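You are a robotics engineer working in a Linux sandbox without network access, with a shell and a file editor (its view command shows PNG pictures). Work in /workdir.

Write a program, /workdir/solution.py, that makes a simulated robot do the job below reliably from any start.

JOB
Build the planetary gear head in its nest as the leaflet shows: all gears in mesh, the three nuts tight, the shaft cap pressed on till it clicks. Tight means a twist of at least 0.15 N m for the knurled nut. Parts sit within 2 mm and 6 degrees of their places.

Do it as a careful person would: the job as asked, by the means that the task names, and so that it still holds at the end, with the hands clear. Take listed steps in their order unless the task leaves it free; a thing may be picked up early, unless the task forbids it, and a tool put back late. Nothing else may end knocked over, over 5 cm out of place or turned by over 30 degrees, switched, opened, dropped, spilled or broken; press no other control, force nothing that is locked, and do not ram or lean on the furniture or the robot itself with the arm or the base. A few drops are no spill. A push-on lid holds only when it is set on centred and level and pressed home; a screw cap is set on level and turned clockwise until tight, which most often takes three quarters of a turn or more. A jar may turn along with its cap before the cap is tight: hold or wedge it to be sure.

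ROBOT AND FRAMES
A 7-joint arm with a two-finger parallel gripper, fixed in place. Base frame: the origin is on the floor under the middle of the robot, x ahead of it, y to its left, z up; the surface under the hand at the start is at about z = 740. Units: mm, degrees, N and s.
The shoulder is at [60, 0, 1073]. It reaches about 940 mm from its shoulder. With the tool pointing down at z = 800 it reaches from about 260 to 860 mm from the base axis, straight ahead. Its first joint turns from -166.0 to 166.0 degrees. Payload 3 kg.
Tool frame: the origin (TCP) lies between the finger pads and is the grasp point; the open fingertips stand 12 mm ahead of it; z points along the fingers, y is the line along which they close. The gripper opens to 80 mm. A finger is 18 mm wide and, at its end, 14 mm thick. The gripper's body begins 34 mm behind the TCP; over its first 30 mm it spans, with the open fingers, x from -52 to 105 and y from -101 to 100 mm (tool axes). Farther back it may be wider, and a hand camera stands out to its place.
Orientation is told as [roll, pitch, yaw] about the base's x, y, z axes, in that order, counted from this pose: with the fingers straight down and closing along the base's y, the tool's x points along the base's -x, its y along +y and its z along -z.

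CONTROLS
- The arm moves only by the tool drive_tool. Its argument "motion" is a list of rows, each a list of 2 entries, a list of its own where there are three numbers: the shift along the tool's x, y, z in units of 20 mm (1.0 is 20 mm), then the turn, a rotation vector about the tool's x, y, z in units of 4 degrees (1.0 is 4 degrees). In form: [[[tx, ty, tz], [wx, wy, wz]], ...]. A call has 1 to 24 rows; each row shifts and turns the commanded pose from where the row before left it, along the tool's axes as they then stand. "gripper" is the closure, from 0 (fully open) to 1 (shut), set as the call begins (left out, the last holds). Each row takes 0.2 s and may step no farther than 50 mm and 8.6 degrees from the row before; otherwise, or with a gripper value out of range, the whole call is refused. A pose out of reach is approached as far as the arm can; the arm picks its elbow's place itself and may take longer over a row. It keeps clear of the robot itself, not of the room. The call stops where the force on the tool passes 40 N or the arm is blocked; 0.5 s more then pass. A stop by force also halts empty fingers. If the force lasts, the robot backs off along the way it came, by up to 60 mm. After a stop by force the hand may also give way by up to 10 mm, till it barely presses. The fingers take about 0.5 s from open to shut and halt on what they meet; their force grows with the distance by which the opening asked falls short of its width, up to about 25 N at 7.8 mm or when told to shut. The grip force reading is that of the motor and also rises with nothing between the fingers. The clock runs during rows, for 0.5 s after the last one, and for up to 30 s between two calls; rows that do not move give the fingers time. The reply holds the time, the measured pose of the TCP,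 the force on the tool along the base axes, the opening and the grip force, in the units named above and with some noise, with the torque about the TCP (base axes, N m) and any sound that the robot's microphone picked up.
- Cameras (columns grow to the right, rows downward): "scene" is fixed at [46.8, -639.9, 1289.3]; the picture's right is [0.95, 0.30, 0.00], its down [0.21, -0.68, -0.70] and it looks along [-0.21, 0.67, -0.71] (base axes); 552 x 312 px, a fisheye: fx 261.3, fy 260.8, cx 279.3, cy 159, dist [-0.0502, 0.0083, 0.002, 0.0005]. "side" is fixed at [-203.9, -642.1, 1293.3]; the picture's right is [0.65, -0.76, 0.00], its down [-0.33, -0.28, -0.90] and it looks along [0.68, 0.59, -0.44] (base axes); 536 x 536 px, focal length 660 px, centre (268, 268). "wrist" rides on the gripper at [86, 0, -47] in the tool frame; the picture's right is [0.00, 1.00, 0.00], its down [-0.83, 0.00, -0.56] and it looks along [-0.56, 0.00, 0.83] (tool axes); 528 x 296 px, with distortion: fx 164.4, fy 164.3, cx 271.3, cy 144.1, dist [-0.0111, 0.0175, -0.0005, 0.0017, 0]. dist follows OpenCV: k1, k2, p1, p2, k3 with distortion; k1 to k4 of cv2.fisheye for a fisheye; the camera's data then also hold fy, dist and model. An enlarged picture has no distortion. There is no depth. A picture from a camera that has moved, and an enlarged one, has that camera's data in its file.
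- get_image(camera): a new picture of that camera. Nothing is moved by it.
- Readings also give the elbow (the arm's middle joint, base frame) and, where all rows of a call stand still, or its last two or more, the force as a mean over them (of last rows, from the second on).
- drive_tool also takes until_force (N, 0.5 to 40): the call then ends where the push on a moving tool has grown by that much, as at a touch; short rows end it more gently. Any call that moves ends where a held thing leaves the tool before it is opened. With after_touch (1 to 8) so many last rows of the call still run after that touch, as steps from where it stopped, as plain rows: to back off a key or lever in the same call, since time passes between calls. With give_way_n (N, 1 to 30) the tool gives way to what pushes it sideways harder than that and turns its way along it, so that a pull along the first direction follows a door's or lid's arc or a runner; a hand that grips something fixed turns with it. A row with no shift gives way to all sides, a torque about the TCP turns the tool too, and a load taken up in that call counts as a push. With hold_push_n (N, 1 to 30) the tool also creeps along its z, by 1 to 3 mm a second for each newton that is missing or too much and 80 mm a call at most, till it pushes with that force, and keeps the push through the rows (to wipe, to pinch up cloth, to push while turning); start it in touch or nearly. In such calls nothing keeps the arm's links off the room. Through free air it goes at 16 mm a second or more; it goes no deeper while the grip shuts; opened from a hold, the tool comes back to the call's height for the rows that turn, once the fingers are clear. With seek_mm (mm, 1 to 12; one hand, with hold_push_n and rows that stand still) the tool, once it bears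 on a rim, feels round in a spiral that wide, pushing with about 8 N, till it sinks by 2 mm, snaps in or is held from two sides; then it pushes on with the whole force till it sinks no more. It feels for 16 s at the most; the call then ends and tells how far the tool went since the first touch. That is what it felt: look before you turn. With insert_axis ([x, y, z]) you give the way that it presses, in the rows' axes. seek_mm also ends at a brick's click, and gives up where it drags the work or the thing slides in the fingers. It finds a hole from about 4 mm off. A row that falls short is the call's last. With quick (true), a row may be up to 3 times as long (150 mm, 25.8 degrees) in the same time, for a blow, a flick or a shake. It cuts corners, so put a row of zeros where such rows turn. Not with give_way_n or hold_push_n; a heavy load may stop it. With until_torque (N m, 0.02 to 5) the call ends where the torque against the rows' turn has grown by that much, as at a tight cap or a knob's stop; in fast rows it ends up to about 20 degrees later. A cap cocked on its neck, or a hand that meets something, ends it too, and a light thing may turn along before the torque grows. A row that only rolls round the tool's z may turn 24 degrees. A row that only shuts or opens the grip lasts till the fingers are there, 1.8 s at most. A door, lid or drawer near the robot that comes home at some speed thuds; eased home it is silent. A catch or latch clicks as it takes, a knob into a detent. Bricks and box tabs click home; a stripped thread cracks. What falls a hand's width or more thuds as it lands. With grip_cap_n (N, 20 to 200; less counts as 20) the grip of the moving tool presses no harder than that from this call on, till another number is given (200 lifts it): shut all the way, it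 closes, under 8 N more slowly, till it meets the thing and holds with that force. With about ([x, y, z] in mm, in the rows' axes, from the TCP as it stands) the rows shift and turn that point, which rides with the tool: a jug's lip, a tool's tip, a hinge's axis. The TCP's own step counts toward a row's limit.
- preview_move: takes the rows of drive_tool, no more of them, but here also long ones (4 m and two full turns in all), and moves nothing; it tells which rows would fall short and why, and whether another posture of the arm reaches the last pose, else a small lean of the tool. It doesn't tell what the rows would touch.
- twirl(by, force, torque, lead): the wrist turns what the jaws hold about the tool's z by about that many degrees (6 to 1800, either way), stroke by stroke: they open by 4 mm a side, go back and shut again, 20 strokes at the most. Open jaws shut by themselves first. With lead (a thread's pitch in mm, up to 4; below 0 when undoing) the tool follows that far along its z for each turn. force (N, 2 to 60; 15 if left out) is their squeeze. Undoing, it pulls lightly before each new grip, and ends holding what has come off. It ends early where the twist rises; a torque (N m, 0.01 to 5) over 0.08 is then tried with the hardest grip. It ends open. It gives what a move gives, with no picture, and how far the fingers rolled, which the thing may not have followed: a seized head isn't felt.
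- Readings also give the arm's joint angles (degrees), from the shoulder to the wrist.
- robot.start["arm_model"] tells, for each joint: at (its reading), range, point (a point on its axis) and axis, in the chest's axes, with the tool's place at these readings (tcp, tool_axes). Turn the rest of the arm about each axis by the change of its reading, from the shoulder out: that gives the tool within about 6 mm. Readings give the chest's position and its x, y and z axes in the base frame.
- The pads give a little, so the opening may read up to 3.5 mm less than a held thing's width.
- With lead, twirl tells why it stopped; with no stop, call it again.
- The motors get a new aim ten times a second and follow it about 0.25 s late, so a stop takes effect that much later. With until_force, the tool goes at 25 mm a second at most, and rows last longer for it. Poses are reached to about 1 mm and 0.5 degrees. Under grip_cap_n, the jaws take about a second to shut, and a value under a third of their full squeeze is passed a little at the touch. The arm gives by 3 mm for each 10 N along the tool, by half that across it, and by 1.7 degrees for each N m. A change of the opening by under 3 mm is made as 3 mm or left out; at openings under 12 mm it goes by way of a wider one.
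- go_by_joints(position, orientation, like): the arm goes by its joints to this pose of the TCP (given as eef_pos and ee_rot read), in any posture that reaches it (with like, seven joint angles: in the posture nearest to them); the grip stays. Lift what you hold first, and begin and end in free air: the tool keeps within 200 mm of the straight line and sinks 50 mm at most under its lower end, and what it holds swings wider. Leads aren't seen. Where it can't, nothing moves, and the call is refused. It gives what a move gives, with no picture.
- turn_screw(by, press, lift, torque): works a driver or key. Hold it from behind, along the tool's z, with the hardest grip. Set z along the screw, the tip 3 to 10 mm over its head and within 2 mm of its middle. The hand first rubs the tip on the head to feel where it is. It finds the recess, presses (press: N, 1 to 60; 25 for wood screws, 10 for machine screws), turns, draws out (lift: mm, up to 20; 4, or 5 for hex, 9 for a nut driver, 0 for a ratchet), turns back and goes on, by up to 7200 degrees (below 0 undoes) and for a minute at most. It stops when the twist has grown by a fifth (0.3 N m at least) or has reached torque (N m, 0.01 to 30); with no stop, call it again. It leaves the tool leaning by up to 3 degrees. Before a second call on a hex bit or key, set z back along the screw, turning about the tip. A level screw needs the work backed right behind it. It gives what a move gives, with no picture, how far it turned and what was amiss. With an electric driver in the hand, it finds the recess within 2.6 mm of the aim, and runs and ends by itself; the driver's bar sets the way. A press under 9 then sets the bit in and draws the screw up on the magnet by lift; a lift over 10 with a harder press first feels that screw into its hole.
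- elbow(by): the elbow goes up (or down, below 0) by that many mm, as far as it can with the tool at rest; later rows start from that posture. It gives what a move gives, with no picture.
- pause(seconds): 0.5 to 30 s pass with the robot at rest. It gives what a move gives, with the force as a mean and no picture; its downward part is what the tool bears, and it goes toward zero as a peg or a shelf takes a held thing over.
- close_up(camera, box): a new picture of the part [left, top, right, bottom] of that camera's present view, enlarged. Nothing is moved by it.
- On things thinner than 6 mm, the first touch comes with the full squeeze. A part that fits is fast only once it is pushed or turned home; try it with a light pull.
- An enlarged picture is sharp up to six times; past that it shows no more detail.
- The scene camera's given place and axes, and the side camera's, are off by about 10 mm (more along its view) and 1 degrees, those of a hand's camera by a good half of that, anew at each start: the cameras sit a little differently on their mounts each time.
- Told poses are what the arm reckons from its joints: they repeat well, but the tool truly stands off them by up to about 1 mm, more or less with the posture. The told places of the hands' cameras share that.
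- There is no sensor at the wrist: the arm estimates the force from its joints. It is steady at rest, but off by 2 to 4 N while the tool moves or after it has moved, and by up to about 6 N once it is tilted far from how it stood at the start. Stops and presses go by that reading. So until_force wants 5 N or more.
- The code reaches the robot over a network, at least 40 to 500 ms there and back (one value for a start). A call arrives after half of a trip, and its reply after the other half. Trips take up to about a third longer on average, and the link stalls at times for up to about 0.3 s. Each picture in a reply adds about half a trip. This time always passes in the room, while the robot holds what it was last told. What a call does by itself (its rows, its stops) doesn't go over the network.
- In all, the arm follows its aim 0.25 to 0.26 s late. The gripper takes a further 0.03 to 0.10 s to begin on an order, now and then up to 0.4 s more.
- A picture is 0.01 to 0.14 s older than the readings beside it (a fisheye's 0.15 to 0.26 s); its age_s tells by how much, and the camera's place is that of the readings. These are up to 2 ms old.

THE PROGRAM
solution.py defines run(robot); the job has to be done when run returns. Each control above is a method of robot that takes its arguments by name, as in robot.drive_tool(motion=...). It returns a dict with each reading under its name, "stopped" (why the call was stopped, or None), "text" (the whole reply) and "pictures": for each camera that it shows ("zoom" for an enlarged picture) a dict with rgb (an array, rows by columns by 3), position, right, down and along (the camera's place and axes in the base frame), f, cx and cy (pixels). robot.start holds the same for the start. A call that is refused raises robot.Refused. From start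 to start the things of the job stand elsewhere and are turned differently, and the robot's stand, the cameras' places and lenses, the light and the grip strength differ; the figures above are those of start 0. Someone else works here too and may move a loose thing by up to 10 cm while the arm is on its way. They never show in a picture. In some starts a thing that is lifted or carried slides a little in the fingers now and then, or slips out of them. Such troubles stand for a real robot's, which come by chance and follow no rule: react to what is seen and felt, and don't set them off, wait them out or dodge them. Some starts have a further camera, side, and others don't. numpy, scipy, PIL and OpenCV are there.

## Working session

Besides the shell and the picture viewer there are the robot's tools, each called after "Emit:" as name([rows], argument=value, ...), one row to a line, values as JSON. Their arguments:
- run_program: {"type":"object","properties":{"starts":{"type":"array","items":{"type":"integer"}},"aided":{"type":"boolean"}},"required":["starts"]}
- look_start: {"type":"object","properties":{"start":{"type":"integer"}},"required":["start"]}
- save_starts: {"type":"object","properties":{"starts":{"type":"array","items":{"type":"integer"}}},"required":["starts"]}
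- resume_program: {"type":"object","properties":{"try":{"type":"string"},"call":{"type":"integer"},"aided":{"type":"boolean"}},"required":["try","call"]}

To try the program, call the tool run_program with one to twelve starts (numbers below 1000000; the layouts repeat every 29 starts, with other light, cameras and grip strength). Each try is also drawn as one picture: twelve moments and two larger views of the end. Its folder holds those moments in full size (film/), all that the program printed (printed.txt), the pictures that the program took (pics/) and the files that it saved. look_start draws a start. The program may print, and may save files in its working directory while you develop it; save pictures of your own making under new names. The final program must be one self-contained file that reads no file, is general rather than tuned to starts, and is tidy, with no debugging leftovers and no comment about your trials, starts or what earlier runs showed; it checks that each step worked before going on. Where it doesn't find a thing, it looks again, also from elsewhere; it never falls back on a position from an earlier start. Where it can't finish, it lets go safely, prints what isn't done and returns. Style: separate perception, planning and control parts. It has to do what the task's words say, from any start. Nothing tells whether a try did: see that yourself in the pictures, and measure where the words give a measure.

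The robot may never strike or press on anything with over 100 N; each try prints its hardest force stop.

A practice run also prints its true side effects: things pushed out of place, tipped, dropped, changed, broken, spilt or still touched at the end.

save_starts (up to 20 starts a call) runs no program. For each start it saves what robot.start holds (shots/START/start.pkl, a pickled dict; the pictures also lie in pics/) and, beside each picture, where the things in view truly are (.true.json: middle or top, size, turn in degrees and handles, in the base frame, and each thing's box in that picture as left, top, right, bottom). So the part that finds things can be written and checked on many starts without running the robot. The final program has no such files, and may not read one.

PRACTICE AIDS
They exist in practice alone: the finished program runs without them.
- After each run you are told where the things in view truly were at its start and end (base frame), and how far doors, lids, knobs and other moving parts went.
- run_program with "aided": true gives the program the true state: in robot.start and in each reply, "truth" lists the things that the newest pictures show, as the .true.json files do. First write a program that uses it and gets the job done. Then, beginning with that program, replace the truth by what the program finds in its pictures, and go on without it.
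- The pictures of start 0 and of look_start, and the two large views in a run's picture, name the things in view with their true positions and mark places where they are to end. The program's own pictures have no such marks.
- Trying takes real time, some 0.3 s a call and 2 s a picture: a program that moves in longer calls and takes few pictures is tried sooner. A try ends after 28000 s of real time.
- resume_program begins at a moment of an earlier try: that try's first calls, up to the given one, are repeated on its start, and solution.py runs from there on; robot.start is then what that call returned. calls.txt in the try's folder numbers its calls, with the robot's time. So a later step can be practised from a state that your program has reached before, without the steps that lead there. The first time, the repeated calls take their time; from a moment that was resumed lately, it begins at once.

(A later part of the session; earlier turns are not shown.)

```bash
cd /workdir; wc -l src/*; cat src/60_job.py
```

```text
   112 src/00_head.py
   212 src/10_shapes.py
   122 src/15_bench.py
   287 src/20_view.py
   166 src/25_find.py
   200 src/27_identify.py
    32 src/30_camera.py
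   236 src/40_plan.py
   277 src/45_grasp.py
   160 src/50_arm.py
   580 src/60_job.py
  2384 total


# ======================================================================================
# The job: looking round
# ======================================================================================

class Scout:
    """Moves the camera about and keeps the record of the bench up to date."""
    OVERVIEW_RADIUS, OVERVIEW_HEIGHT = 400.0, 340.0
    SURVEY_HEIGHTS = (320.0, 230.0, 380.0)
    NEST_VIEWS = ((-90, 35, 0, 100), (0, 110, 60, 150), (0, 0, -70, 130), (0, 35, 0, 100),
                  (90, 35, 0, 100), (170, 35, 0, 100))   # heading; the TCP ahead, aside and above

    def __init__(self, arm, camera, bench):
        self.arm, self.camera, self.bench = arm, camera, bench
        self.mat = None
        self.nest_views = []
        self.doubts = []

    def overview(self, azimuth, radius):
        place = SHOULDER + radius * direction(azimuth)
        return tool_pose([*place[:2], self.bench.table + self.OVERVIEW_HEIGHT], azimuth)

    def place_nest(self, nest):
        self.bench.nest, self.bench.table = nest, nest[2, 3]
        self.bench.fixed = [Thing(NEST, nest)] + self.bench.fixed[1:]

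    def find_nest(self):
        first = azimuth_of(self.arm.tool[:3, 3])
        self.arm.unfold(self.overview(first, self.OVERVIEW_RADIUS))
        for radius, azimuth in product((self.OVERVIEW_RADIUS, 500.0), (first, 0, 50, -50, 100, -100)):
            self.arm.travel(self.overview(azimuth, radius))
            view = self.camera.whole()
            spot = spot_nest(view, self.bench.table)
            nest = spot is not None and fit_nest(self.camera.framing(Thing(NEST, upright(spot)).hull(15)), spot)
            if isinstance(nest, np.ndarray):
                self.place_nest(upright([*nest[:2, 3], self.bench.table], yaw_of(nest)))
                self.bench.blocks = [wall_block(self.bench.nest)]
                self.mat = mat_colour(view, self.bench.nest)
                return
        raise Trouble("the nest is nowhere to be seen")

    def find_leaflet(self):
        """Finds the leaflet's stand, which the hand has to keep clear of. Gives the view that shows it."""
        for ahead, aside, lean in ((130, 0, -10), (60, 0, 0), (100, 120, -10), (100, -120, -10)):
            tool = tool_pose(transform(self.bench.nest, [ahead, aside, 360]), yaw_of(self.bench.nest), lean)
            self.arm.travel(leaned_into_reach(tool))
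            view = self.camera.whole()
            if self.place_leaflet(view):
                return view
        raise Trouble("the leaflet is nowhere to be seen")

    def place_leaflet(self, view):
        found = find_leaflet(view, self.mat, self.bench.nest)
        if found:
            self.bench.blocks = [wall_block(self.bench.nest), leaflet_block(*found)]
        return bool(found)

    def calibrate(self):
        """Learns the camera's true mount and the nest's exact place."""
        bench = self.bench
        leaflet_view = self.find_leaflet()
        self.nest_views = [self.camera.framing(bench.fixed[0].hull())]
        for turn, ahead, aside, above in self.NEST_VIEWS:
            heading = azimuth_of(bench.nest[:3, 3]) + turn
            tool = upright(bench.base[:3, 3], heading) @ tool_pose([ahead, aside, above], 0)
            if reachable(tool) and in_free_air(tool, FULL_OPENING, bench, bench.obstacles()):
                self.arm.travel(tool)
                self.nest_views.append(self.camera.framing(bench.fixed[0].hull()))
        self.camera.mount, nest = calibrate(self.nest_views, bench.nest, self.camera.mount)
        if agreement(NEST, nest, self.nest_views) < 0.5:
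            raise Trouble("the nest does not look as it should")
        self.place_nest(nest)
        leaflet_view.set_mount(self.camera.mount)
        self.place_leaflet(leaflet_view)

    def touch_nest(self):
        """Feels the height of the nest, and ties the camera's measures to it."""
        arm, bench = self.arm, self.bench
        tool = plan_press(bench.base[:3, 3], 0, heading_of(arm.tool), bench.obstacles())
        arm.open_to(0)
        arm.travel(raised(tool, 20))
        if not arm.feel(35, step=1.0):
            raise Trouble("the nest cannot be felt where it was seen")
        error = arm.tool[2, 3] - tool[2, 3]
        arm.rise(20)
        self.camera.mount, nest = calibrate(self.nest_views, raised(bench.nest, error), self.camera.mount)
        self.place_nest(nest)
        for thing in bench.loose + bench.fixed[1:]:
            thing.frame = raised(thing.frame, error)

    def note(self, thing):
        """Puts a thing on the record, in the place of any that was thought to be right there."""
        bench, shape = self.bench, thing.shape
        if shape is HOLDER:
            bench.fixed = [other for other in bench.fixed if other.shape is not HOLDER] + [thing]

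        def distance(other):
            return level_distance(other.middle, thing.middle)

        bench.loose = [other for other in bench.loose if distance(other) > 0.6 * (other.shape.radius + shape.radius)]
        alike = [other for other in bench.loose if other.shape is shape]
        if alike and len(alike) >= bench.wanted.count(shape) and min(map(distance, alike)) < 50 + shape.radius:
            bench.loose.remove(min(alike, key=distance))
        if shape is not HOLDER:
            bench.loose.append(thing)

    def scan(self):
        """Takes stock of what the camera sees from where it is."""
        bench, view = self.bench, self.camera.whole()
        gone = vanished(view, self.mat, bench)
        bench.loose = [thing for thing in bench.loose if thing not in gone]
        for patch in new_patches(view, self.mat, bench, 46):
            middle = patch.mean(0)
            zoom, found = None, True
            for _ in range(3):
                known = silhouette(view, bench.loose + bench.fixed[1:], 3.0)
                rest = patch[view.sample(known.astype(np.float32), view.project(patch)[None])[0] < 0.5]
                if not found or len(rest) < 0.15 * len(patch):
                    break
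                zoom = zoom or self.camera.framing(middle + (patch - middle) * 1.15 + unit(patch - middle) * 14)
                found = identify(zoom, self.mat, bench, rest)
                if found:
                    self.note(found)
                elif len(rest) > 25:
                    self.doubts.append(rest.mean(0))

    def missing(self):
        """The shapes of which fewer are on the record than there must be."""
        known = [thing.shape for thing in self.bench.loose + self.bench.fixed]
        expected = [step.shape for step in STEPS] + [HOLDER]
        return {shape for shape in self.bench.wanted + [HOLDER] if known.count(shape) < expected.count(shape)}

    def survey(self, found, near=None, heights=SURVEY_HEIGHTS):
        """Looks all over the table, beginning near that point, until `found` says yes."""
        arm, bench = self.arm, self.bench
        arm.open_to(FULL_OPENING)
        for height in heights:
            cells = bench_cells(bench)
            while not found():
                close = cells[np.linalg.norm((cells - near)[:, :2], axis=1) < 130] if near is not None else []
                tool = len(close) and next_look(close, height, arm.goal, FULL_OPENING, bench)
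                if not isinstance(tool, np.ndarray):
                    tool = next_look(cells, height, arm.goal, FULL_OPENING, bench)
                if tool is None:
                    break
                cells = cells[~covered(cells, tool, bench)]
                arm.travel(tool)
                self.scan()
            self.check_doubts(found)

    def check_doubts(self, found):
        """Takes a closer look at patches that could not be made out."""
        doubts, self.doubts, seen = self.doubts, [], []
        for point in doubts:
            others = seen + [thing.middle for thing in self.bench.loose + self.bench.fixed]
            if not found() and all(level_distance(point, other) > 35 for other in others):
                seen.append(point)
                with suppress(Trouble):
                    ring = point + 45 * direction(np.arange(0, 360, 45))
                    self.arm.travel(look_pose(ring, azimuth_of(point), 190, self.bench))
                    self.scan()
        self.doubts = []

    def find(self, shape, near=None):
        """The handiest loose thing of that shape."""
        def candidates():
            return [thing for thing in self.bench.loose if thing.shape is shape]

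        if not candidates():
            self.survey(candidates, near)
        if not candidates():
            raise Lost(f"no {shape.name} is to be seen")
        return min(candidates(), key=lambda thing: (tilt_of(thing.frame) > 10,
                                                    level_distance(thing.middle, self.bench.nest[:3, 3])))

    def look_closely(self, thing, heading):
        """Makes the thing out anew from near by. Gives it and the view; or None, if it is no longer there."""
        bench = self.bench
        self.arm.travel(look_pose(thing.hull(), heading, max(150, thing.top - bench.table + 120), bench))
        view = self.camera.framing(thing.hull(14))
        bench.loose.remove(thing)
        seen = identify(view, self.mat, bench, view.ground(view.project(thing.hull()), bench.table))
        if seen:
            self.note(seen)
        if not seen or seen.shape is not thing.shape:
            self.survey(lambda: thing.shape not in self.missing(), thing.middle, self.SURVEY_HEIGHTS[:1])
            return None
        if seen.shape.period and not seen.shape.keyed and not lies_tilted(seen.frame):
            seen.frame = seen.frame @ upright([0, 0, 0], tooth_phase(view, seen.frame))
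        return seen, view


# ======================================================================================
# The job: taking parts up and setting them down
# ======================================================================================

class Handler:
    """Gets a part into the hand so that it can be built in."""

    def __init__(self, scout):
        self.scout, self.arm, self.camera, self.bench = scout, scout.arm, scout.camera, scout.bench

    def plan_grip(self, thing, seats):
        """A grip for the thing, and whether it can be built in with that grip or has to be moved first."""
        grip = seats and not overhangs_nest(thing, self.bench) and plan_straight_grip(thing, seats, self.bench)
        if grip:
            return grip, True
        ways = [thing, thing.reversed()] if thing.shape.reversible and lies_tilted(thing.frame) else [thing]
        options = [(*plan, way.frame) for way in ways if (plan := plan_moving_grip(way, self.bench))]
        if not options:
            raise Trouble(f"the hand cannot get at the {thing.shape.name}")
        _, grip, thing.frame = min(options, key=lambda option: option[0])
        return grip, False

    def take(self, thing, seats):
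        """Takes the thing up if it suits the seats, and tells so; else sets it down in a better place."""
        grip, _ = self.plan_grip(thing, seats)
        self.arm.open_to(HOLDS[thing.shape].width + grip.gap)
        looked = self.scout.look_closely(thing, heading_of(grip.tool_for(thing)))
        if not looked:
            return False
        grip, ready = self.plan_grip(looked[0], seats)
        self.pick(*looked, grip)
        if not ready:
            self.set_down()
        return ready

    def take_off(self, thing, view):
        """Takes up a part that is stuck on the gear head."""
        self.bench.loose.append(thing)
        try:
            self.pick(thing, view, self.plan_grip(thing, [])[0])
        finally:
            self.bench.loose = [other for other in self.bench.loose if other is not thing]

    def fetch(self, shape, seats):
        for _ in range(6):
            if self.take(self.scout.find(shape), seats):
                return
        raise Trouble(f"the {shape.name} does not come to stand where it can be taken")

    def pick(self, thing, first_view, grip):
        """Goes over the thing, measures it once more, grips it and lifts it."""
        arm, shape, hold = self.arm, thing.shape, HOLDS[thing.shape]
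        tool, neighbours = grip.tool_for(thing), self.bench.neighbours(thing)
        above = thing.top + 5 - transform(tool, finger_points(hold.width))[:, 2].min()
        arm.open_to(hold.width + grip.gap)
        arm.travel(raised(tool, above + 2))
        frame, score = measure(thing, [first_view, self.camera.framing(thing.hull(5))], neighbours)
        if score < LEAST_AGREEMENT:
            raise Trouble(f"the {shape.name} is not where it was just now")
        thing.frame = frame
        arm.settle(raised(grip.tool_for(thing), above), tolerance=min(0.9, grip.gap / 10))
        if arm.feel(above, 8.0, 4.0) and arm.tool[2, 3] > grip.tool_for(thing)[2, 3] + 2:
            raise Trouble(f"the fingers met something on their way to the {shape.name}")
        arm.shut()
        if not arm.grips(shape):
            arm.open_to(hold.width + grip.gap)
            raise Trouble(f"the fingers did not get hold of the {shape.name}")
        self.bench.loose.remove(thing)
        frame = fit_gripped(thing, hold.pinch, self.camera.framing(thing.hull(3)), neighbours)
        arm.load = load_of(Thing(shape, frame), arm.tool)
        arm.rise(14, 3.5)

    def look_at_load(self):
        """Measures how the part sits in the hand now."""
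        load = self.arm.load
        held = load.at(self.arm.tool)
        view = self.camera.framing(np.concatenate([held.hull(3), held.hull(3) - 6 * UP]))
        frame, score = fit_held(load.shape, held.frame, view)
        if score > LEAST_AGREEMENT:
            load.grasp = inverse(self.arm.tool) @ frame

    def set_down(self):
        """Stands the load on a free place of the mat."""
        arm, load = self.arm, self.arm.load
        tool = plan_set_down(load, arm.tool, self.bench)
        stand = load.at(tool)
        arm.travel(raised(tool, 18))
        self.look_at_load()
        arm.follow(line(arm.goal, raised(load.tool_for(stand.frame), 8), 4.0))
        arm.feel(14)
        stand = load.at(arm.tool)
        arm.open_to(HOLDS[load.shape].width + HOLDS[load.shape].gap)
        rest = load.shape.falls_to(tilt_of(stand.frame))
        yaw = bearing_of(stand.frame[:3, 2]) if 0 < rest < 180 else yaw_of(stand.frame)
        frame = resting_pose(load.shape, rest, yaw, np.array([*stand.middle[:2], self.bench.table]))
        self.bench.loose.append(Thing(load.shape, frame))
        arm.rise(20, 4.0)

    def clear_nest(self):
        """Moves away whatever reaches into the room of the gear head."""
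        for _ in range(6):
            in_the_way = [thing for thing in self.bench.loose if overhangs_nest(thing, self.bench)]
            if not in_the_way:
                return
            self.take(in_the_way[0], [])
        raise Trouble(f"the {in_the_way[0].shape.name} is still in the way")


# ======================================================================================
# The job: screwing a nut on
# ======================================================================================

class NutRunner:
    """Turns a nut down its stud in long strokes. The fingertips stay above the hub, which is in their way."""
    WRIST_BACK, STROKE = -190.0, 290.0
    TIPS_TURNING, TIPS_RETURNING = UPPER_HUB_TOP + 2.8, UPPER_HUB_TOP + 5.0
    LAST_BIT, TIGHT = 0.55, 0.15

    def __init__(self, arm, camera, bench, seat):
        self.arm, self.camera, self.bench, self.seat = arm, camera, bench, seat

    def over_stud(self, tips):
        height = self.bench.base[2, 3] + tips + FINGERTIP
        return tool_pose([*self.seat[:2, 3], height], heading_of(self.arm.goal))

    def gap(self):
        """How far the nut is above its seat, as seen between the open fingers."""
        self.arm.open_to(HOLDS[NUT].width + HOLDS[NUT].slack)
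        view = self.camera.framing(Thing(NUT, raised(self.seat, 3)).hull(8))
        frame, score = fit_seated(NUT, self.seat, view, 9, [])
        if score < LEAST_AGREEMENT:
            raise Trouble("the nut is not seen on its stud")
        return frame[2, 3] - self.seat[2, 3]

    def stroke(self, angle, sink):
        arm = self.arm
        sag = np.clip(arm.goal[2, 3] - arm.tool[2, 3], -0.7, 0.7)
        arm.roll(raised(arm.goal, sag - sink), angle, shut=True)
        if not arm.grips(NUT):
            raise Trouble("the nut is not between the fingers")

    def find_thread(self):
        """Turns the nut backwards on the stud's tip, and then forwards under a light push."""
        self.stroke(self.WRIST_BACK - self.arm.joints[6], 0.5)
        self.stroke(self.STROKE, 1.2)

    def run_down(self):
        arm, before = self.arm, np.inf
        for _ in range(14):
            gap = self.gap()
            if gap > max(4.5, before - 0.3):
                self.find_thread()
                before = np.inf
                continue
            tips = self.TIPS_TURNING + max(0.0, gap - 4.3)
            arm.roll(self.over_stud(self.TIPS_RETURNING), self.WRIST_BACK - arm.joints[6], self.TIPS_RETURNING - tips)
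            if gap < self.LAST_BIT + 0.35:
                return
            self.stroke(min(self.STROKE, 360 * (gap - self.LAST_BIT) / STUD_PITCH), 0.8)
            before = gap
        raise Trouble("the nut does not run down its stud")

    def screw_on(self):
        """Begins with the nut in the fingers on its stud's tip, or with it on the stud and the hand above it."""
        if self.arm.load:
            self.find_thread()
        else:
            self.arm.travel(self.over_stud(STUD_TOP + NUT.height + 6))
            self.arm.open_to(HOLDS[NUT].width + HOLDS[NUT].slack)
            self.arm.settle(self.over_stud(self.TIPS_RETURNING), tolerance=0.6)
        self.run_down()
        twist = self.arm.tighten()
        if self.gap() > 1.5:
            raise Trouble("the nut has stopped short of its seat")
        if twist and twist < self.TIGHT:
            raise Trouble(f"the fingers slip on the nut at {twist} N m")


# ======================================================================================
# The job: building the gear head
# ======================================================================================

class Builder:
    """Carries out the steps of the leaflet and checks each of them."""
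    ATTEMPTS = 8
    SEEN_WITHIN, FELT_WITHIN = 2.6, 1.4
    LIGHT_PUSH, FIRM_PUSH = 13, 28

    def __init__(self, handler):
        self.handler, self.scout = handler, handler.scout
        self.arm, self.camera, self.bench = handler.arm, handler.camera, handler.bench
        self.pins = None
        self.stage = []    # the top carrier and the planet gears on it
        self.seat = None   # the seat that the present part has been brought to

    def install(self, step):
        """Builds the step's part in. After a trouble it goes on from wherever the part is then."""
        self.seat, trouble = None, None
        for _ in range(self.ATTEMPTS):
            try:
                if trouble:
                    self.recover(step, trouble)
                if self.seat is None:
                    self.bring(step)
                self.finish(step)
                return
            except Lost:
                raise
            except Trouble as new_trouble:
                trouble = new_trouble
                print(f"Trying again, as {trouble}.")
        raise Trouble(f"the {step.shape.name} did not go in")

    def recover(self, step, trouble):
        """Gets the hand free and finds the part again, on its seat or on the table."""
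        arm, place = self.arm, self.arm.tool[:3, 3]
        if arm.load:
            self.seat = None
            self.handler.set_down()
            return
        if self.seat is not None:
            least = PLAIN_AGREEMENT if isinstance(trouble, Dropped) else LEAST_AGREEMENT
            if level_distance(place, self.seat[:3, 3]) < 110 and self.locate(step)[1] > least:
                return
            self.seat = None
        arm.travel(raised(arm.goal, 10))
        self.scout.survey(lambda: step.shape not in self.scout.missing(), place, Scout.SURVEY_HEIGHTS[:1])

    def seats(self, step):
        return seats_of(step, self.bench.base, self.pins)

    def bring(self, step):
        self.handler.clear_nest()
        self.handler.fetch(step.shape, self.seats(step))
        self.insert(step)

    def insert(self, step):
        """Lowers the load into its seat, as far as it can go while it is held."""
        arm, load, hold = self.arm, self.arm.load, HOLDS[step.shape]
        choice = best_seat(load, self.seats(step), self.bench.obstacles())
        if choice is None:
            raise Trouble(f"the {step.shape.name} is not held so that it can be built in")
        self.seat = seat = choice[1]

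        def height():
            return load.at(arm.tool).position[2] - seat[2, 3]

        for _ in range(2):
            arm.travel(raised(load.tool_for(seat), step.entry + 10))
            self.handler.look_at_load()
            target = load.tool_for(seat)
            lowest = max(step.rest, release_height(target, hold.width + hold.slack, self.bench.obstacles()))
            arm.settle(raised(target, step.entry + 2.5), load.grasp[:3, 3])
            for radius in (0.8, 1.5, 2.3, None):
                arm.feel(height() - lowest + 2, 7.0)
                if height() > lowest + 1.2 and radius:
                    arm.work_in(load.at(arm.goal).position, radius, step.wiggle, 8)
                if height() <= lowest + 1.2:
                    return
            arm.rise(step.entry + 4 - height(), 3.0)
        raise Trouble(f"the {step.shape.name} does not slide into its place")

    def finish(self, step):
        """Gets the part that is on its seat all the way home, lets it go and makes sure that it sits well."""
        if step.shape is NUT:
            NutRunner(self.arm, self.camera, self.bench, self.seat).screw_on()
        if step.push_fit and self.arm.load:
            self.arm.clicked = False
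            self.arm.press(self.LIGHT_PUSH, [self.arm.goal] * 8)
        if self.arm.load or step.shape is NUT:
            self.release(step.shape)
        if step.push_fit and not self.press_home(step, self.FIRM_PUSH):
            raise Trouble(f"the {step.shape.name} is not pressed home")
        frame, score, view = self.locate(step)
        if not self.sits_well(frame, score) and step.shape is not NUT:
            self.press_home(step, self.LIGHT_PUSH)
            frame, score, view = self.locate(step)
        if self.sits_well(frame, score):
            self.record(step, upright(self.seat[:3, 3], yaw_of(frame)), view)
            return
        if score > LEAST_AGREEMENT and step.shape is not NUT:
            self.seat = None
            self.handler.take_off(Thing(step.shape, frame), view)
        raise Trouble(f"the {step.shape.name} is not seen in its seat")

    def release(self, shape):
        self.arm.open_to(HOLDS[shape].width + HOLDS[shape].slack)
        self.arm.rise(max(shape.height, 20), 4.0)

    def press_home(self, step, force):
        """Presses on the part with the fingertips, in wider and wider circles. Tells whether it goes home."""
        arm, hold = self.arm, HOLDS[step.shape]
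        top = transform(self.seat, (hold.top or step.shape.height) * UP)
        obstacles = Obstacles(self.bench.fixed + [Thing(step.shape, self.seat)], self.bench.blocks)
        tool = plan_press(top, hold.spread, heading_of(arm.tool), obstacles)
        above = step.entry + 5
        arm.travel(raised(tool, max(above, self.bench.base[2, 3] + STUD_TOP + 5 - top[2])))
        arm.open_to(hold.spread)
        arm.settle(raised(tool, above), tolerance=0.6)
        arm.feel(above + 3)
        for radius in (0.0, 1.2, 2.0, 2.6):
            arm.work_in(top, radius, step.wiggle * bool(radius), force)
            home = arm.tool[2, 3] - tool[2, 3] < self.FELT_WITHIN and (arm.clicked or step.shape is not CAP)
            if home:
                break
        arm.press(3, [arm.goal] * 5)
        arm.rise(25, 4.0)
        return home

    def sits_well(self, frame, score):
        error = inverse(self.seat) @ frame
        return score > LEAST_AGREEMENT and abs(error[2, 3]) < self.SEEN_WITHIN and tilt_of(error) < 3

    def locate(self, step):
        """Looks for the part on its seat, from other sides too unless it plainly sits well.
        Gives its pose, how well that agrees with the picture, and the picture."""
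        bench, looks = self.bench, []
        part = Thing(step.shape, raised(self.seat, max(0, step.entry - 14)))
        top = max(thing.top for thing in bench.fixed + [part])
        middle = self.seat[:3, 3] if step.shape is NUT else bench.base[:3, 3]
        for heading in heading_of(self.arm.tool) + np.array([0, 120, -120]):
            tool = tool_pose([*(middle + 25 * direction(heading))[:2], top + 34], heading)
            if reachable(tool) or not looks:
                self.arm.travel(tool)
                looks.append(self.look_at_seat(step))
                if looks[-1][1] > PLAIN_AGREEMENT and self.sits_well(*looks[-1][:2]):
                    break
        return max(looks, key=lambda look: look[1] + 0.15 * self.sits_well(*look[:2]))

    def look_at_seat(self, step):
        self.arm.open_to(FULL_OPENING)
        if step.shape in (STEEL_PLANET, NYLON_PLANET):
            view = self.camera.framing(Thing(PINS, self.pins).hull(14))
            self.seat = self.follow_pins(view, step.place) @ self.seat
        else:
            view = self.camera.framing(Thing(step.shape, self.seat).hull(8))
        blockers = [thing for thing in self.bench.fixed if thing.shape not in (NEST, HOLDER)]
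        return *fit_seated(step.shape, self.seat, view, step.entry + 3, blockers), view

    def follow_pins(self, view, planets):
        """Measures how the top carrier stands now, and turns it so on the record. Gives the motion."""
        blockers = [thing for thing in self.bench.fixed[1:] if thing not in self.stage]
        pins = fit_pins(self.pins, planets, view, blockers)
        turn, self.pins = pins @ inverse(self.pins), pins
        for thing in self.stage:
            thing.frame = turn @ thing.frame
        return turn

    def record(self, step, frame, view):
        bench, thing = self.bench, Thing(step.shape, frame)
        if step.shape in (OUTPUT_CARRIER, STAGE_CARRIER):
            yaw = yaw_of(bench.base) + wrap(yaw_of(inverse(bench.base) @ frame), 120)
            self.stage, self.pins = [], upright(transform(frame, HOLDS[step.shape].top * UP), yaw)
            self.follow_pins(view, 0)
        if step.shape in (OUTPUT_CARRIER, STAGE_CARRIER, STEEL_PLANET, NYLON_PLANET):
            self.stage.append(thing)
        bench.fixed.append(thing)
        bench.wanted.remove(step.shape)


def withdraw(handler):
    """Puts down what the hand still holds, and takes it clear of everything."""
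    arm = handler.arm
    with suppress(Trouble):
        if arm.load:
            handler.set_down()
    with suppress(Trouble):
        arm.travel(handler.scout.overview(azimuth_of(arm.tool[:3, 3]), Scout.OVERVIEW_RADIUS))


def run(robot):
    bench = Bench(wanted=[step.shape for step in STEPS])
    arm = Arm(robot, bench)
    scout = Scout(arm, Camera(robot, arm), bench)
    handler = Handler(scout)
    try:
        scout.find_nest()
        scout.calibrate()
        scout.survey(lambda: not scout.missing(), bench.nest[:3, 3], Scout.SURVEY_HEIGHTS[:2])
        scout.touch_nest()
        builder = Builder(handler)
        for step in STEPS:
            builder.install(step)
        print("The gear head is built.")
    except (Trouble, robot.Refused) as trouble:
        print(f"Stopped: {trouble}. Not built in: {', '.join(shape.name for shape in bench.wanted)}.")
    withdraw(handler)
```

```bash
cd /workdir; grep -n -B30 -A14 "twirl" runs/034_start17/out.txt | cut -c1-260; cat exp/n3.py; cat src/50_arm.py
```

```text
119-   #78 drive n16 gripp=1 t1013 [505.4 50.4 865.5] [0.1 -0.1 -93.0] F[-1 2 0] w18.2 g41 J3=-6 J7=99 Tz=-0.30 
120-   #79 drive n1 gripp=0.65 t1014 [505.4 50.3 865.4] [0.0 -0.1 -93.0] F[-1 1 0] w28.3 g0 J3=-6 J7=99 Tz=-0.25 
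121-  seated knurled nut [0.60 -0.24 4.92] yaw -0.0 tilt 0.2 score 0.88
122-  shot 11 seated
123-    .81 drive n15  t1018 [505.2 50.0 866.4] [0.3 0.1 -164.3] F[0 -1 1] w28.3 g0 J3=15 J7=-186 Tz=-0.19 
124-   #82 drive n16 gripp=1 t1022 [505.2 50.2 865.0] [0.1 -0.1 -94.2] F[0 0 1] w18.7 g41 J3=-7 J7=100 Tz=-0.18 
125-   #83 drive n1 gripp=0.65 t1023 [505.2 50.2 865.0] [0.1 -0.1 -94.2] F[-1 0 1] w27.8 g0 J3=-7 J7=100 Tz=-0.16 
126-  seated knurled nut [0.69 -0.25 3.78] yaw -0.0 tilt 0.2 score 0.85
127-  shot 12 seated
128-    .85 drive n15  t1026 [505.4 50.2 865.5] [-0.1 0.1 -164.4] F[0 0 2] w27.8 g0 J3=14 J7=-187 Tz=0.02 
129-   #86 drive n16 gripp=1 t1030 [505.2 50.5 864.7] [0.0 -0.3 -94.9] F[0 -1 1] w18.2 g41 J3=-8 J7=100 Tz=-0.07 
130-   #87 drive n1 gripp=0.65 t1031 [505.2 50.4 864.8] [0.0 -0.3 -94.9] F[0 -1 1] w28.3 g0 J3=-8 J7=100 Tz=-0.05 
131-  seated knurled nut [0.55 -0.18 3.31] yaw -0.0 tilt 0.2 score 0.86
132-  shot 13 seated
133-    .89 drive n15  t1035 [505.3 50.0 865.7] [-0.1 0.1 -164.2] F[0 0 1] w28.3 g0 J3=14 J7=-187 Tz=-0.24 
134-   #90 drive n16 gripp=1 t1039 [505.3 50.2 864.8] [0.1 0.1 -94.6] F[-2 0 4] w18.5 g41 J3=-9 J7=100 Tz=-0.09 
135-   #91 drive n1 gripp=0.65 t1040 [505.1 49.9 863.8] [0.1 0.1 -94.2] F[-1 0 2] w28.3 g0 J3=-9 J7=99 Tz=-0.04 
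136-  seated knurled nut [0.70 -0.27 2.15] yaw -0.0 tilt 0.2 score 0.83
137-  shot 14 seated
138-    .93 drive n15  t1043 [505.4 50.0 865.4] [-0.1 0.2 -165.0] F[-1 1 2] w28.3 g0 J3=13 J7=-186 Tz=-0.22 
139-   #94 drive n16 gripp=1 t1047 [505.2 50.4 864.4] [-0.1 -0.2 -95.5] F[0 0 0] w18.2 g41 J3=-14 J7=100 Tz=-0.08 
140-   #95 drive n1 gripp=0.65 t1048 [505.2 50.3 864.4] [-0.1 -0.2 -95.4] F[0 0 0] w28.3 g0 J3=-14 J7=100 Tz=-0.06 
141-  seated knurled nut [0.58 -0.24 1.56] yaw -0.0 tilt 0.2 score 0.86
142-  shot 15 seated
143-    .97 drive n15  t1052 [505.1 49.9 865.6] [0.1 0.1 -165.4] F[0 0 1] w28.3 g0 J3=9 J7=-186 Tz=-0.05 
144-   #98 drive n16 gripp=1 t1056 [505.4 49.7 864.8] [-0.1 0.1 -95.6] F[0 1 1] w18.5 g41 J3=-18 J7=99 Tz=-0.17 
145-   #99 drive n1 gripp=0.65 t1057 [505.3 49.6 864.7] [-0.1 0.1 -95.6] F[0 0 1] w28.3 g0 J3=-18 J7=99 Tz=-0.15 
146-  seated knurled nut [0.53 -0.26 0.81] yaw -0.0 tilt 0.2 score 0.87
147-  shot 16 seated
148-    .101 drive n15  t1060 [505.3 50.1 865.4] [-0.1 0.2 -166.9] F[0 0 1] w28.3 g0 J3=6 J7=-186 Tz=-0.26 
149:   #102 twirl n0 by=1e+03 lead=0.1 torqu=0.3 force=25 t1117 [505.0 49.4 865.9] [0.0 -0.4 -86.5] F[-1 -2 0] w30.2 g0 J3=-7 J7=93 Tz=-0.22 fingers rolled: 1000.0 | strokes: 6
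150-  TWIST None
151-   #103 drive n1 gripp=0.65 t1118 [504.0 49.6 865.8] [0.0 -0.4 -86.5] F[-1 -1 0] w27.3 g0 J3=-7 J7=93 Tz=-0.26 
152-  seated knurled nut [-0.06 -0.08 -0.13] yaw 0.0 tilt 0.2 score 0.87
153-  shot 17 seated
154-    .105 drive n5  t1120 [504.0 49.5 885.8] [0.1 -0.4 -86.5] F[1 0 0] w27.3 g0 J3=-7 J7=93 Tz=-0.26 
155-    .106 drive n4  t1122 [505.4 25.3 902.7] [0.1 0.1 -86.5] F[0 1 0] w27.3 g0 J3=-9 J7=90 Tz=-0.24 
156-    .107 drive n2  t1122 [505.6 25.8 902.8] [0.1 0.0 -86.5] F[1 1 0] w27.3 g0 J3=-9 J7=90 Tz=-0.25 
157-   #108 drive n1 gripp=0 t1123 [505.5 25.4 902.8] [0.1 0.0 -86.5] F[0 1 1] w80.1 g0 J3=-9 J7=90 Tz=-0.26 
158-  seated knurled nut [-0.22 -0.04 0.49] yaw 0.0 tilt 0.2 score 0.80
159-  shot 18 seated
160-    .110 drive n24  t1129 [463.4 22.8 1080.1] [0.2 0.0 -4.0] F[0 0 0] w80.1 g0 J3=-16 J7=14 Tz=-0.20 
161-    .111 drive n1  t1130 [458.7 22.6 1081.0] [0.2 -0.1 3.2] F[-2 0 1] w80.1 g0 J3=-17 J7=7 Tz=-0.11 
162-    .112 drive n2  t1131 [459.0 22.6 1080.6] [0.2 0.0 3.3] F[-1 1 2] w80.1 g0 J3=-17 J7=7 Tz=-0.15 
163-END real 2016 cpu 6
def script(b):
    b.seat=_ctx['state']['extra'][1]; b.finish(STEPS[-2])
    if ':17:' in _ctx['name']: b.install(STEPS[-1]); b.install(STEPS[-5])


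# ======================================================================================
# Control: the arm and its hand
# ======================================================================================

ROW_SHIFT, ROW_TURN, ROW_ROLL, ROWS_PER_CALL = 20.0, 4.0, 23.9, 24
FULL_OPENING = 80.0
WIDTH_GIVE = 3.5
GIVE_PER_NEWTON = 0.3


class Arm:
    """Drives the hand. `tool` is its measured pose, `goal` the pose that it was last told."""

    def __init__(self, robot, bench):
        self.robot, self.bench = robot, bench
        self.load = None
        self.clicked = False
        self.read(robot.start)
        self.goal = self.tool

    def read(self, reply):
        axes = Rotation.from_euler("xyz", reply["ee_rot"], degrees=True).as_matrix() @ TOOL_DOWN
        self.tool = pose(reply["eef_pos"], axes)
        self.opening = reply["grip_width"]
        self.force = np.array(reply.get("mean force", reply["force"]))
        self.joints = np.array(reply["joint angles"])
        self.stopped = reply["stopped"]
        self.text = reply["text"]
        self.clicked |= any(row.startswith("heard") and ("snap" in row or "click" in row)
                            for row in self.text.splitlines())
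        if self.load and not self.grips(self.load.shape):
            name, self.load, self.goal = self.load.shape.name, None, self.tool
            raise Dropped(f"the {name} slipped out of the fingers")

    def grips(self, shape):
        """Whether the opening is that of the fingers shut on this shape."""
        return -WIDTH_GIVE - 1.5 < self.opening - HOLDS[shape].width < 3 and "left the tool" not in self.text

    def rows_for(self, poses):
        rows = []
        for target in poses:
            step = inverse(self.goal) @ target
            rows.append(np.round([step[:3, 3] / ROW_SHIFT, rotation_vector(step[:3, :3]) / ROW_TURN], 7).tolist())
            self.goal = target
        return rows

    def drive(self, poses, **options):
        """Goes through the poses, a row for each. Tells whether it got to the end."""
        for first in range(0, len(poses), ROWS_PER_CALL):
            self.read(self.robot.drive_tool(motion=self.rows_for(poses[first:first + ROWS_PER_CALL]), **options))
            miss = inverse(self.goal) @ self.tool
            astray = np.linalg.norm(miss[:3, 3]) > 12 or tilt_of(miss) > 3 or abs(yaw_of(miss)) > 3
            if self.stopped or astray:
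                self.goal = self.tool
                return False
        return True

    def follow(self, poses):
        """Goes through free air and comes to rest. Tells whether it got there."""
        end = poses[-1]
        for _ in range(2):
            if not self.drive(poses + [end]):
                return False
            miss = inverse(end) @ self.tool
            if np.linalg.norm(miss[:3, 3]) < 2.0 and np.linalg.norm(rotation_vector(miss[:3, :3])) < 0.7:
                break
            self.goal = self.tool
            poses = line(self.goal, end, 5.0)
        return True

    def rise(self, height, step=6.0):
        self.drive(line(self.goal, raised(self.goal, height), step))

    def lift_elbow(self):
        """The elbow drifts sideways in long sweeps, which costs reach; this brings it back up."""
        if abs(self.joints[2]) > 25:
            self.read(self.robot.elbow(by=200))
            self.goal = self.tool

    def unfold(self, tool):
        """Goes to a pose that points straight down, in the usual posture."""
        azimuth = azimuth_of(tool[:3, 3])
        self.read(self.robot.go_by_joints(position=tool[:3, 3].tolist(), orientation=[0, 0, heading_of(tool)],
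                                          like=[azimuth, -30, 0, 145, 0, 65, azimuth - heading_of(tool)]))
        self.goal = self.tool

    def travel(self, target):
        """Goes up, across everything on the bench, and down to the target."""
        points = hand_points(round(self.opening))
        if self.load:
            points = np.concatenate([points, *np.concatenate(self.load.at(np.eye(4)).circles())])
        for _ in range(2):
            across, down = plan_way(self.goal, target, points, self.bench)
            arrived = self.drive(across)
            if arrived or "out of reach" in self.text:
                self.lift_elbow()
            if arrived and self.follow(down):
                return
        raise Trouble(f"the arm did not get where it should ({self.stopped})")

    def settle(self, target, tip=(0, 0, 0), tolerance=0.3):
        """Brings a point of the tool onto its place. The joints stick, so that tiny corrections do
        nothing: the hand goes a little away and comes back, until it has landed well."""
        self.follow(line(self.goal, target, 4.0))
        for attempt in range(7):
            error = transform(self.tool, tip) - transform(target, tip)
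            if np.hypot(*error[:2]) < tolerance + 0.03 * attempt and abs(error[2]) < 1.0:
                return
            if attempt:
                self.goal = shifted(self.goal, 0.5 * (self.tool[:3, 3] - self.goal[:3, 3]))
            away = shifted(target, [2.5, 2.5, 3.0])
            self.drive(line(self.goal, away, 10) + [away] + line(away, target, 1.7) + [target])

    def feel(self, depth, force=6.0, step=1.5):
        """Sinks slowly by that much at the most. Tells whether it met something on the way."""
        start = self.goal
        if self.drive(line(start, raised(start, -depth), step), until_force=force):
            return False
        self.goal = raised(start, self.tool[2, 3] - start[2, 3])
        return True

    def press(self, force, poses):
        """Pushes along the fingers while it goes through the poses; the hand has to be in touch already."""
        rows, end = self.rows_for(poses), self.goal
        self.read(self.robot.drive_tool(motion=rows, hold_push_n=force))
        depth = (self.tool[:3, 3] - end[:3, 3]) @ end[:3, 2] + GIVE_PER_NEWTON * max(self.force[2], 0)
        self.goal = self.tool if self.stopped else shifted(end, depth * end[:3, 2])

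    def work_in(self, point, radius, wiggle, force):
        """Pushes down while that point goes round in small circles and the hand turns to and fro about it."""
        pivot, poses = pose(point), []
        for share in np.linspace(0, 1, ROWS_PER_CALL - 2):
            aside = radius * min(1.0, 5 * share, 5 * (1 - share)) * direction(720 * share)
            poses.append(pivot @ upright(aside, wiggle * np.sin(2 * np.pi * share)) @ inverse(pivot) @ self.goal)
        self.press(force, poses + poses[-1:] * 2)

    def roll(self, start, angle, sink=0.0, shut=False):
        """Goes to `start`, rolls about the fingers there, clockwise, and then sinks by so much."""
        count = int(np.ceil(max(1, abs(angle) / ROW_ROLL)))
        poses = [self.goal] * shut + line(self.goal, start, 4.0)
        poses += [start @ upright([0, 0, 0], angle * share) for share in np.arange(1, count + 1) / count]
        self.drive(poses + [raised(poses[-1], -sink)], **({"gripper": 1.0} if shut else {}))

    def tighten(self):
        """Turns what is between the fingers until they slip with their hardest grip.
        Gives the twist that was felt then, or None."""
        self.read(self.robot.twirl(by=1000, lead=0.1, torque=0.3, force=25))
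        self.goal = self.tool
        felt = re.search(r"(\d\.\d+) N m", self.stopped or "")
        return felt and float(felt[1])

    def open_to(self, opening):
        self.load = None
        if abs(opening - self.opening) > 1:
            self.drive([self.goal], gripper=float(np.clip(1 - opening / FULL_OPENING, 0, 1)))

    def shut(self):
        self.drive([self.goal], gripper=1.0)
```

```bash
cd /workdir; grep -h "twirl" runs/*/out.txt | cut -c1-420
```

```text
   #118 twirl n0 by=1.8e+03 lead=1 torqu=0.25 force=20 t264 [505.5 99.3 863.4] [-0.6 -0.7 -81.1] F[0 -2 -1] w30.0 g0 J7=95 fingers rolled: 1250.0 | strokes: 8
   #120 twirl n0 by=1.8e+03 lead=1 torqu=0.25 force=20 t327 [505.7 99.2 863.3] [-0.9 0.1 -54.9] F[1 -2 -2] w30.4 g0 J7=68 fingers rolled: 860.0 | strokes: 7 | stopped: it turns too hard, or the strokes slip, at about 0.17 N m
   #534 twirl n0 by=1.8e+03 lead=0.4 torqu=0.3 force=20 t936 [504.9 49.4 863.5] [0.2 0.4 -89.9] F[0 -1 -1] w30.9 g0 J3=-4 J7=95 fingers rolled: 1030.0 | strokes: 7
   #535 twirl n0 by=1.8e+03 lead=0.4 torqu=0.3 force=20 t1012 [504.6 49.8 862.8] [0.2 -0.3 -61.0] F[0 0 0] w30.4 g0 J3=-3 J7=67 fingers rolled: 1040.0 | strokes: 8 | stopped: it turns too hard, or the strokes slip, at about 0.25 N m
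   #567 twirl n0 by=1.8e+03 lead=0.4 torqu=0.3 force=20 t1118 [437.9 88.6 862.9] [0.6 -0.4 -90.4] F[0 0 2] w29.9 g0 J3=13 J7=104 fingers rolled: 1070.0 | strokes: 7
   #568 twirl n0 by=1.8e+03 lead=0.4 torqu=0.3 force=20 t1182 [437.8 87.8 864.7] [0.5 -0.5 -80.7] F[-1 0 1] w50.7 g0 J3=10 J7=94 fingers rolled: 890.0 | strokes: 6
   #569 twirl n0 by=1.8e+03 lead=0.4 torqu=0.3 force=20 t1243 [439.5 87.4 864.2] [0.6 -0.5 -80.9] F[0 1 0] w30.4 g0 J3=9 J7=95 fingers rolled: 540.0 | strokes: 8
   #570 twirl n0 by=1.8e+03 lead=0.4 torqu=0.3 force=20 t1307 [438.3 88.6 864.5] [-0.1 -0.5 -81.5] F[0 0 1] w29.6 g0 J3=9 J7=95 fingers rolled: 900.0 | strokes: 6
   #665 twirl n0 by=1.8e+03 lead=0.4 torqu=0.3 force=20 t1550 [439.4 93.8 876.1] [-7.6 -8.8 -64.9] F[1 0 -1] w29.9 g0 J3=9 J7=96 fingers rolled: 1040.0 | strokes: 7
   #666 twirl n0 by=1.8e+03 lead=0.4 torqu=0.3 force=20 t1618 [436.6 95.2 881.9] [-7.4 -9.3 -65.3] F[0 1 0] w30.4 g0 J3=11 J7=96 fingers rolled: 1080.0 | strokes: 7
   #667 twirl n0 by=1.8e+03 lead=0.4 torqu=0.3 force=20 t1621 [436.5 95.8 883.6] [-7.4 -9.3 -65.3] F[0 1 1] w0.0 g10 J3=11 J7=96 fingers rolled: 0.0 | strokes: 0 | stopped: the jaws are shut, and hold nothing
   #581 twirl n0 by=1.8e+03 lead=0.4 torqu=0.3 force=20 t1053 [604.9 -0.2 862.6] [-0.6 -0.2 -140.4] F[2 0 -1] w29.9 g0 J3=-45 J7=119 fingers rolled: 1080.0 | strokes: 7
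   #582 twirl n0 by=1.8e+03 lead=0.4 torqu=0.3 force=20 t1129 [604.8 -0.7 862.6] [0.0 0.5 -64.7] F[2 -1 0] w30.8 g0 J3=-27 J7=52 fingers rolled: 992.0 | strokes: 8 | stopped: it turns too hard, or the strokes slip, at about 0.21 N m
   #648 twirl n0 by=1.8e+03 lead=0.4 torqu=0.3 force=20 t1292 [537.4 38.6 866.0] [0.4 -0.5 -100.5] F[1 -2 -1] w29.7 g0 J3=-12 J7=103 fingers rolled: 1080.0 | strokes: 7
   #649 twirl n0 by=1.8e+03 lead=0.4 torqu=0.3 force=20 t1368 [538.0 39.1 864.1] [0.0 -0.8 -101.4] F[1 -1 -1] w30.4 g0 J3=-11 J7=105 fingers rolled: 1080.0 | strokes: 8
   #650 twirl n0 by=1.8e+03 lead=0.4 torqu=0.3 force=20 t1427 [537.6 39.2 865.7] [-0.5 -0.4 -42.4] F[1 -2 -1] w30.2 g0 J3=-4 J7=48 fingers rolled: 662.0 | strokes: 6
   #651 twirl n0 by=1.8e+03 lead=0.4 torqu=0.3 force=20 t1490 [537.5 37.5 867.0] [0.0 -0.8 -92.7] F[2 -2 -1] w29.3 g0 J3=-9 J7=96 fingers rolled: 950.0 | strokes: 6
   #836 twirl n0 by=1.8e+03 lead=0.4 torqu=0.3 force=20 t1888 [538.5 37.8 872.7] [-0.3 3.5 -100.3] F[0 -2 0] w30.1 g0 J3=-3 J7=98 fingers rolled: 1080.0 | strokes: 7
   #837 twirl n0 by=1.8e+03 lead=0.4 torqu=0.3 force=20 t1956 [538.4 37.1 874.3] [-0.3 3.8 -100.8] F[1 -1 -1] w30.1 g0 J3=-6 J7=97 fingers rolled: 1080.0 | strokes: 7
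   #838 twirl n0 by=1.8e+03 lead=0.4 torqu=0.3 force=20 t2023 [538.6 36.1 878.2] [-0.7 3.6 -101.1] F[1 -1 -1] w31.0 g0 J3=-7 J7=98 fingers rolled: 1080.0 | strokes: 7
   #839 twirl n0 by=1.8e+03 lead=0.4 torqu=0.3 force=20 t2090 [539.0 36.3 881.5] [-0.4 3.3 -102.0] F[1 -1 1] w30.8 g0 J3=-6 J7=99 fingers rolled: 1080.0 | strokes: 7
   #589 twirl n0 by=1.8e+03 lead=0.4 torqu=0.3 force=20 t1176 [428.3 426.9 865.2] [-0.6 0.0 -86.6] F[-2 -1 -1] w29.7 g0 J3=-35 J7=119 fingers rolled: 1070.0 | strokes: 7
   #590 twirl n0 by=1.8e+03 lead=0.4 torqu=0.3 force=20 t1247 [428.3 427.2 864.0] [-1.1 -0.2 -87.6] F[0 0 -1] w30.4 g0 J3=-37 J7=119 fingers rolled: 1080.0 | strokes: 7
   #591 twirl n0 by=1.8e+03 lead=0.4 torqu=0.3 force=20 t1310 [428.2 426.4 865.4] [-1.0 0.0 -88.4] F[-2 0 -1] w29.4 g0 J3=-39 J7=118 fingers rolled: 900.0 | strokes: 6
   #592 twirl n0 by=1.8e+03 lead=0.4 torqu=0.3 force=20 t1346 [427.9 427.2 865.9] [-0.3 1.0 18.4] F[-2 1 -1] w29.4 g0 J3=-10 J7=26 fingers rolled: 220.0 | strokes: 4 | stopped: it turns too hard, or the strokes slip, at about 0.26 N m
   #628 twirl n0 by=1.8e+03 lead=0.4 torqu=0.3 force=20 t1481 [353.1 407.1 863.3] [0.2 0.0 -84.4] F[-1 0 -1] w30.0 g0 J3=-49 J7=119 fingers rolled: 1110.0 | strokes: 7
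   #629 twirl n0 by=1.8e+03 lead=0.4 torqu=0.3 force=20 t1541 [353.3 409.0 862.9] [-0.6 0.2 -84.6] F[-1 1 -1] w30.8 g0 J3=-48 J7=118 fingers rolled: 900.0 | strokes: 6
   #630 twirl n0 by=1.8e+03 lead=0.4 torqu=0.3 force=20 t1610 [352.6 407.9 863.0] [-0.3 0.5 11.1] F[-1 0 -1] w30.3 g0 J3=-19 J7=37 fingers rolled: 606.0 | strokes: 6 | stopped: it turns too hard, or the strokes slip, at about 0.27 N m
   #676 twirl n0 by=1.8e+03 lead=0.4 torqu=0.3 force=20 t1752 [407.6 352.3 863.6] [-0.5 0.9 -91.7] F[0 1 -1] w30.0 g0 J3=-44 J7=119 fingers rolled: 1080.0 | strokes: 7
   #677 twirl n0 by=1.8e+03 lead=0.4 torqu=0.3 force=20 t1813 [407.5 354.1 861.6] [-0.6 0.8 -91.7] F[-1 0 0] w31.0 g0 J3=-43 J7=119 fingers rolled: 900.0 | strokes: 6
   #678 twirl n0 by=1.8e+03 lead=0.4 torqu=0.3 force=20 t1838 [407.2 352.4 862.4] [0.6 1.0 -14.8] F[-1 0 -1] w30.4 g0 J3=-19 J7=52 fingers rolled: 95.0 | strokes: 3 | stopped: it turns too hard, or the strokes slip, at about 0.23 N m
   #761 twirl n0 by=1.8e+03 lead=0.4 torqu=0.3 force=20 t1466 [554.7 -0.2 861.9] [-0.5 -0.3 -140.7] F[-1 0 0] w30.0 g0 J3=-52 J7=119 fingers rolled: 1080.0 | strokes: 7
   #762 twirl n0 by=1.8e+03 lead=0.4 torqu=0.3 force=20 t1525 [553.8 -0.7 861.7] [-0.6 0.1 -141.6] F[1 0 0] w30.9 g0 J3=-53 J7=119 fingers rolled: 900.0 | strokes: 6
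   #763 twirl n0 by=1.8e+03 lead=0.4 torqu=0.3 force=20 t1592 [554.9 0.2 863.2] [0.6 0.0 23.0] F[-1 1 -1] w30.6 g0 J3=-20 J7=-30 fingers rolled: 544.0 | strokes: 8 | stopped: the twist at the wrist rose to the torque asked for
   #789 twirl n0 by=1.8e+03 lead=0.4 torqu=0.3 force=20 t1688 [487.8 39.1 863.9] [0.0 0.1 -90.8] F[0 -1 -2] w30.9 g0 J3=-2 J7=96 fingers rolled: 1070.0 | strokes: 7
   #790 twirl n0 by=1.8e+03 lead=0.4 torqu=0.3 force=20 t1763 [488.2 38.5 862.8] [0.2 -0.7 -29.6] F[0 1 0] w30.6 g0 J3=1 J7=35 fingers rolled: 1007.0 | strokes: 8 | stopped: it turns too hard, or the strokes slip, at about 0.26 N m
   #815 twirl n0 by=1.8e+03 lead=0.4 torqu=0.3 force=20 t1858 [487.2 -38.7 863.3] [0.2 0.8 -100.7] F[1 0 -1] w31.2 g0 J3=-5 J7=93 fingers rolled: 1040.0 | strokes: 7
   #816 twirl n0 by=1.8e+03 lead=0.4 torqu=0.3 force=20 t1925 [487.4 -38.6 862.3] [0.4 0.6 -101.6] F[1 0 -1] w30.6 g0 J3=-8 J7=94 fingers rolled: 1080.0 | strokes: 7
   #817 twirl n0 by=1.8e+03 lead=0.4 torqu=0.3 force=20 t1991 [488.2 -39.4 862.6] [0.1 0.8 -101.7] F[-1 1 -1] w29.7 g0 J3=-8 J7=94 fingers rolled: 900.0 | strokes: 6
   #818 twirl n0 by=1.8e+03 lead=0.4 torqu=0.3 force=20 t2054 [487.4 -37.9 862.6] [-0.1 0.3 -102.3] F[0 1 0] w29.7 g0 J3=-8 J7=96 fingers rolled: 900.0 | strokes: 6
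   #165 twirl n0 by=700 lead=0.1 torqu=0.3 force=25 t1433 [604.4 -0.2 864.0] [-0.1 -0.1 -12.9] F[1 0 -2] w29.5 g0 J3=-11 J7=9 Tz=-0.12 fingers rolled: 350.0 | strokes: 4 | stopped: it turns too hard, or the strokes slip, at about 0.24 N m
   #167 twirl n0 by=700 lead=0.1 torqu=0.3 force=25 t1498 [603.9 -0.4 864.6] [0.0 0.3 8.0] F[2 0 0] w29.5 g0 J3=-5 J7=-10 Tz=0.14 fingers rolled: 700.0 | strokes: 8
   #102 twirl n0 by=1e+03 lead=0.1 torqu=0.3 force=25 t1117 [505.0 49.4 865.9] [0.0 -0.4 -86.5] F[-1 -2 0] w30.2 g0 J3=-7 J7=93 Tz=-0.22 fingers rolled: 1000.0 | strokes: 6
```

```bash
cd /workdir; grep -n "NUT\b\|STUD\|UPPER_HUB" src/10_shapes.py src/45_grasp.py src/15_bench.py | head -30; ls runs/034_start17 | head -30; cat runs/034_start17/printed.txt | tail -5; tail -5 runs/034_start17/calls.txt
```

```text
src/10_shapes.py:6:STUD_CIRCLE, STUD_TOP, STUD_PITCH = 44.5, 72.5, 1.0
src/10_shapes.py:7:UPPER_HUB_TOP = 76.0
src/10_shapes.py:93:    lug_rims = [(7.7, 7.5)] + ([(STUD_TOP, 1.5)] if studs else [(8.0, 4.3), (7.0, 3.1)])
src/10_shapes.py:97:              + around(STUD_CIRCLE, *lug_rims)),
src/10_shapes.py:99:                + around(STUD_CIRCLE, (0, 8, 0 if studs else 3.1, 7.5))
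src/10_shapes.py:100:                + (around(STUD_CIRCLE, (8, STUD_TOP, 0, 3)) if studs else [])),
src/10_shapes.py:101:        shafts=around(STUD_CIRCLE, (12, 68, 2.9)) if studs else [],
src/10_shapes.py:109:              + around(STUD_CIRCLE, *both_faces(height, (0.3, 7.5), (0, 4.3), (1, 3.1)))),
src/10_shapes.py:111:                + around(STUD_CIRCLE, (0, height, 3.1, 7.5))),
src/10_shapes.py:112:        shafts=centred((1, height - 1, 38)) + around(STUD_CIRCLE, (1, height - 1, 7.5)),
src/10_shapes.py:154:NUT = Shape("knurled nut", ("golden",),
src/45_grasp.py:29:    OUTPUT_FLANGE: Hold(6, 50, 58, every(120, 0, [STUD_CIRCLE]) + every(120, 60, [-STUD_CIRCLE]),
src/45_grasp.py:30:                        gap=18, slack=14, aside=STUD_CIRCLE, spread=24, top=17.6),
src/45_grasp.py:40:    NUT: Hold(20, 8, 11.5, every(15)),
src/45_grasp.py:58:            roll = wrap(bearing_of(frame[2, :2]), 120) if thing.shape.radius > STUD_CIRCLE else 0.0
src/45_grasp.py:258:    *(Step(NUT, 66.0, 6.5, rest=5.0, wiggle=0, place=stud) for stud in range(3)),
src/45_grasp.py:275:        place = STUD_CIRCLE * direction(120 * step.place) if shape is NUT else place
calls.txt
film
film.png
out.txt
pics
printed.txt
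rec.pkl
s001.jpg
s002.jpg
s003.jpg
s004.jpg
s005.jpg
s006.jpg
s007.jpg
s008.jpg
s009.jpg
s010.jpg
s011.jpg
s012.jpg
s013.jpg
s014.jpg
s015.jpg
s016.jpg
s017.jpg
s018.jpg
solution.py
642 1123.4 s drive_tool
643 1123.4 s close_up
644 1129.0 s drive_tool
645 1129.8 s drive_tool
646 1130.7 s drive_tool
```

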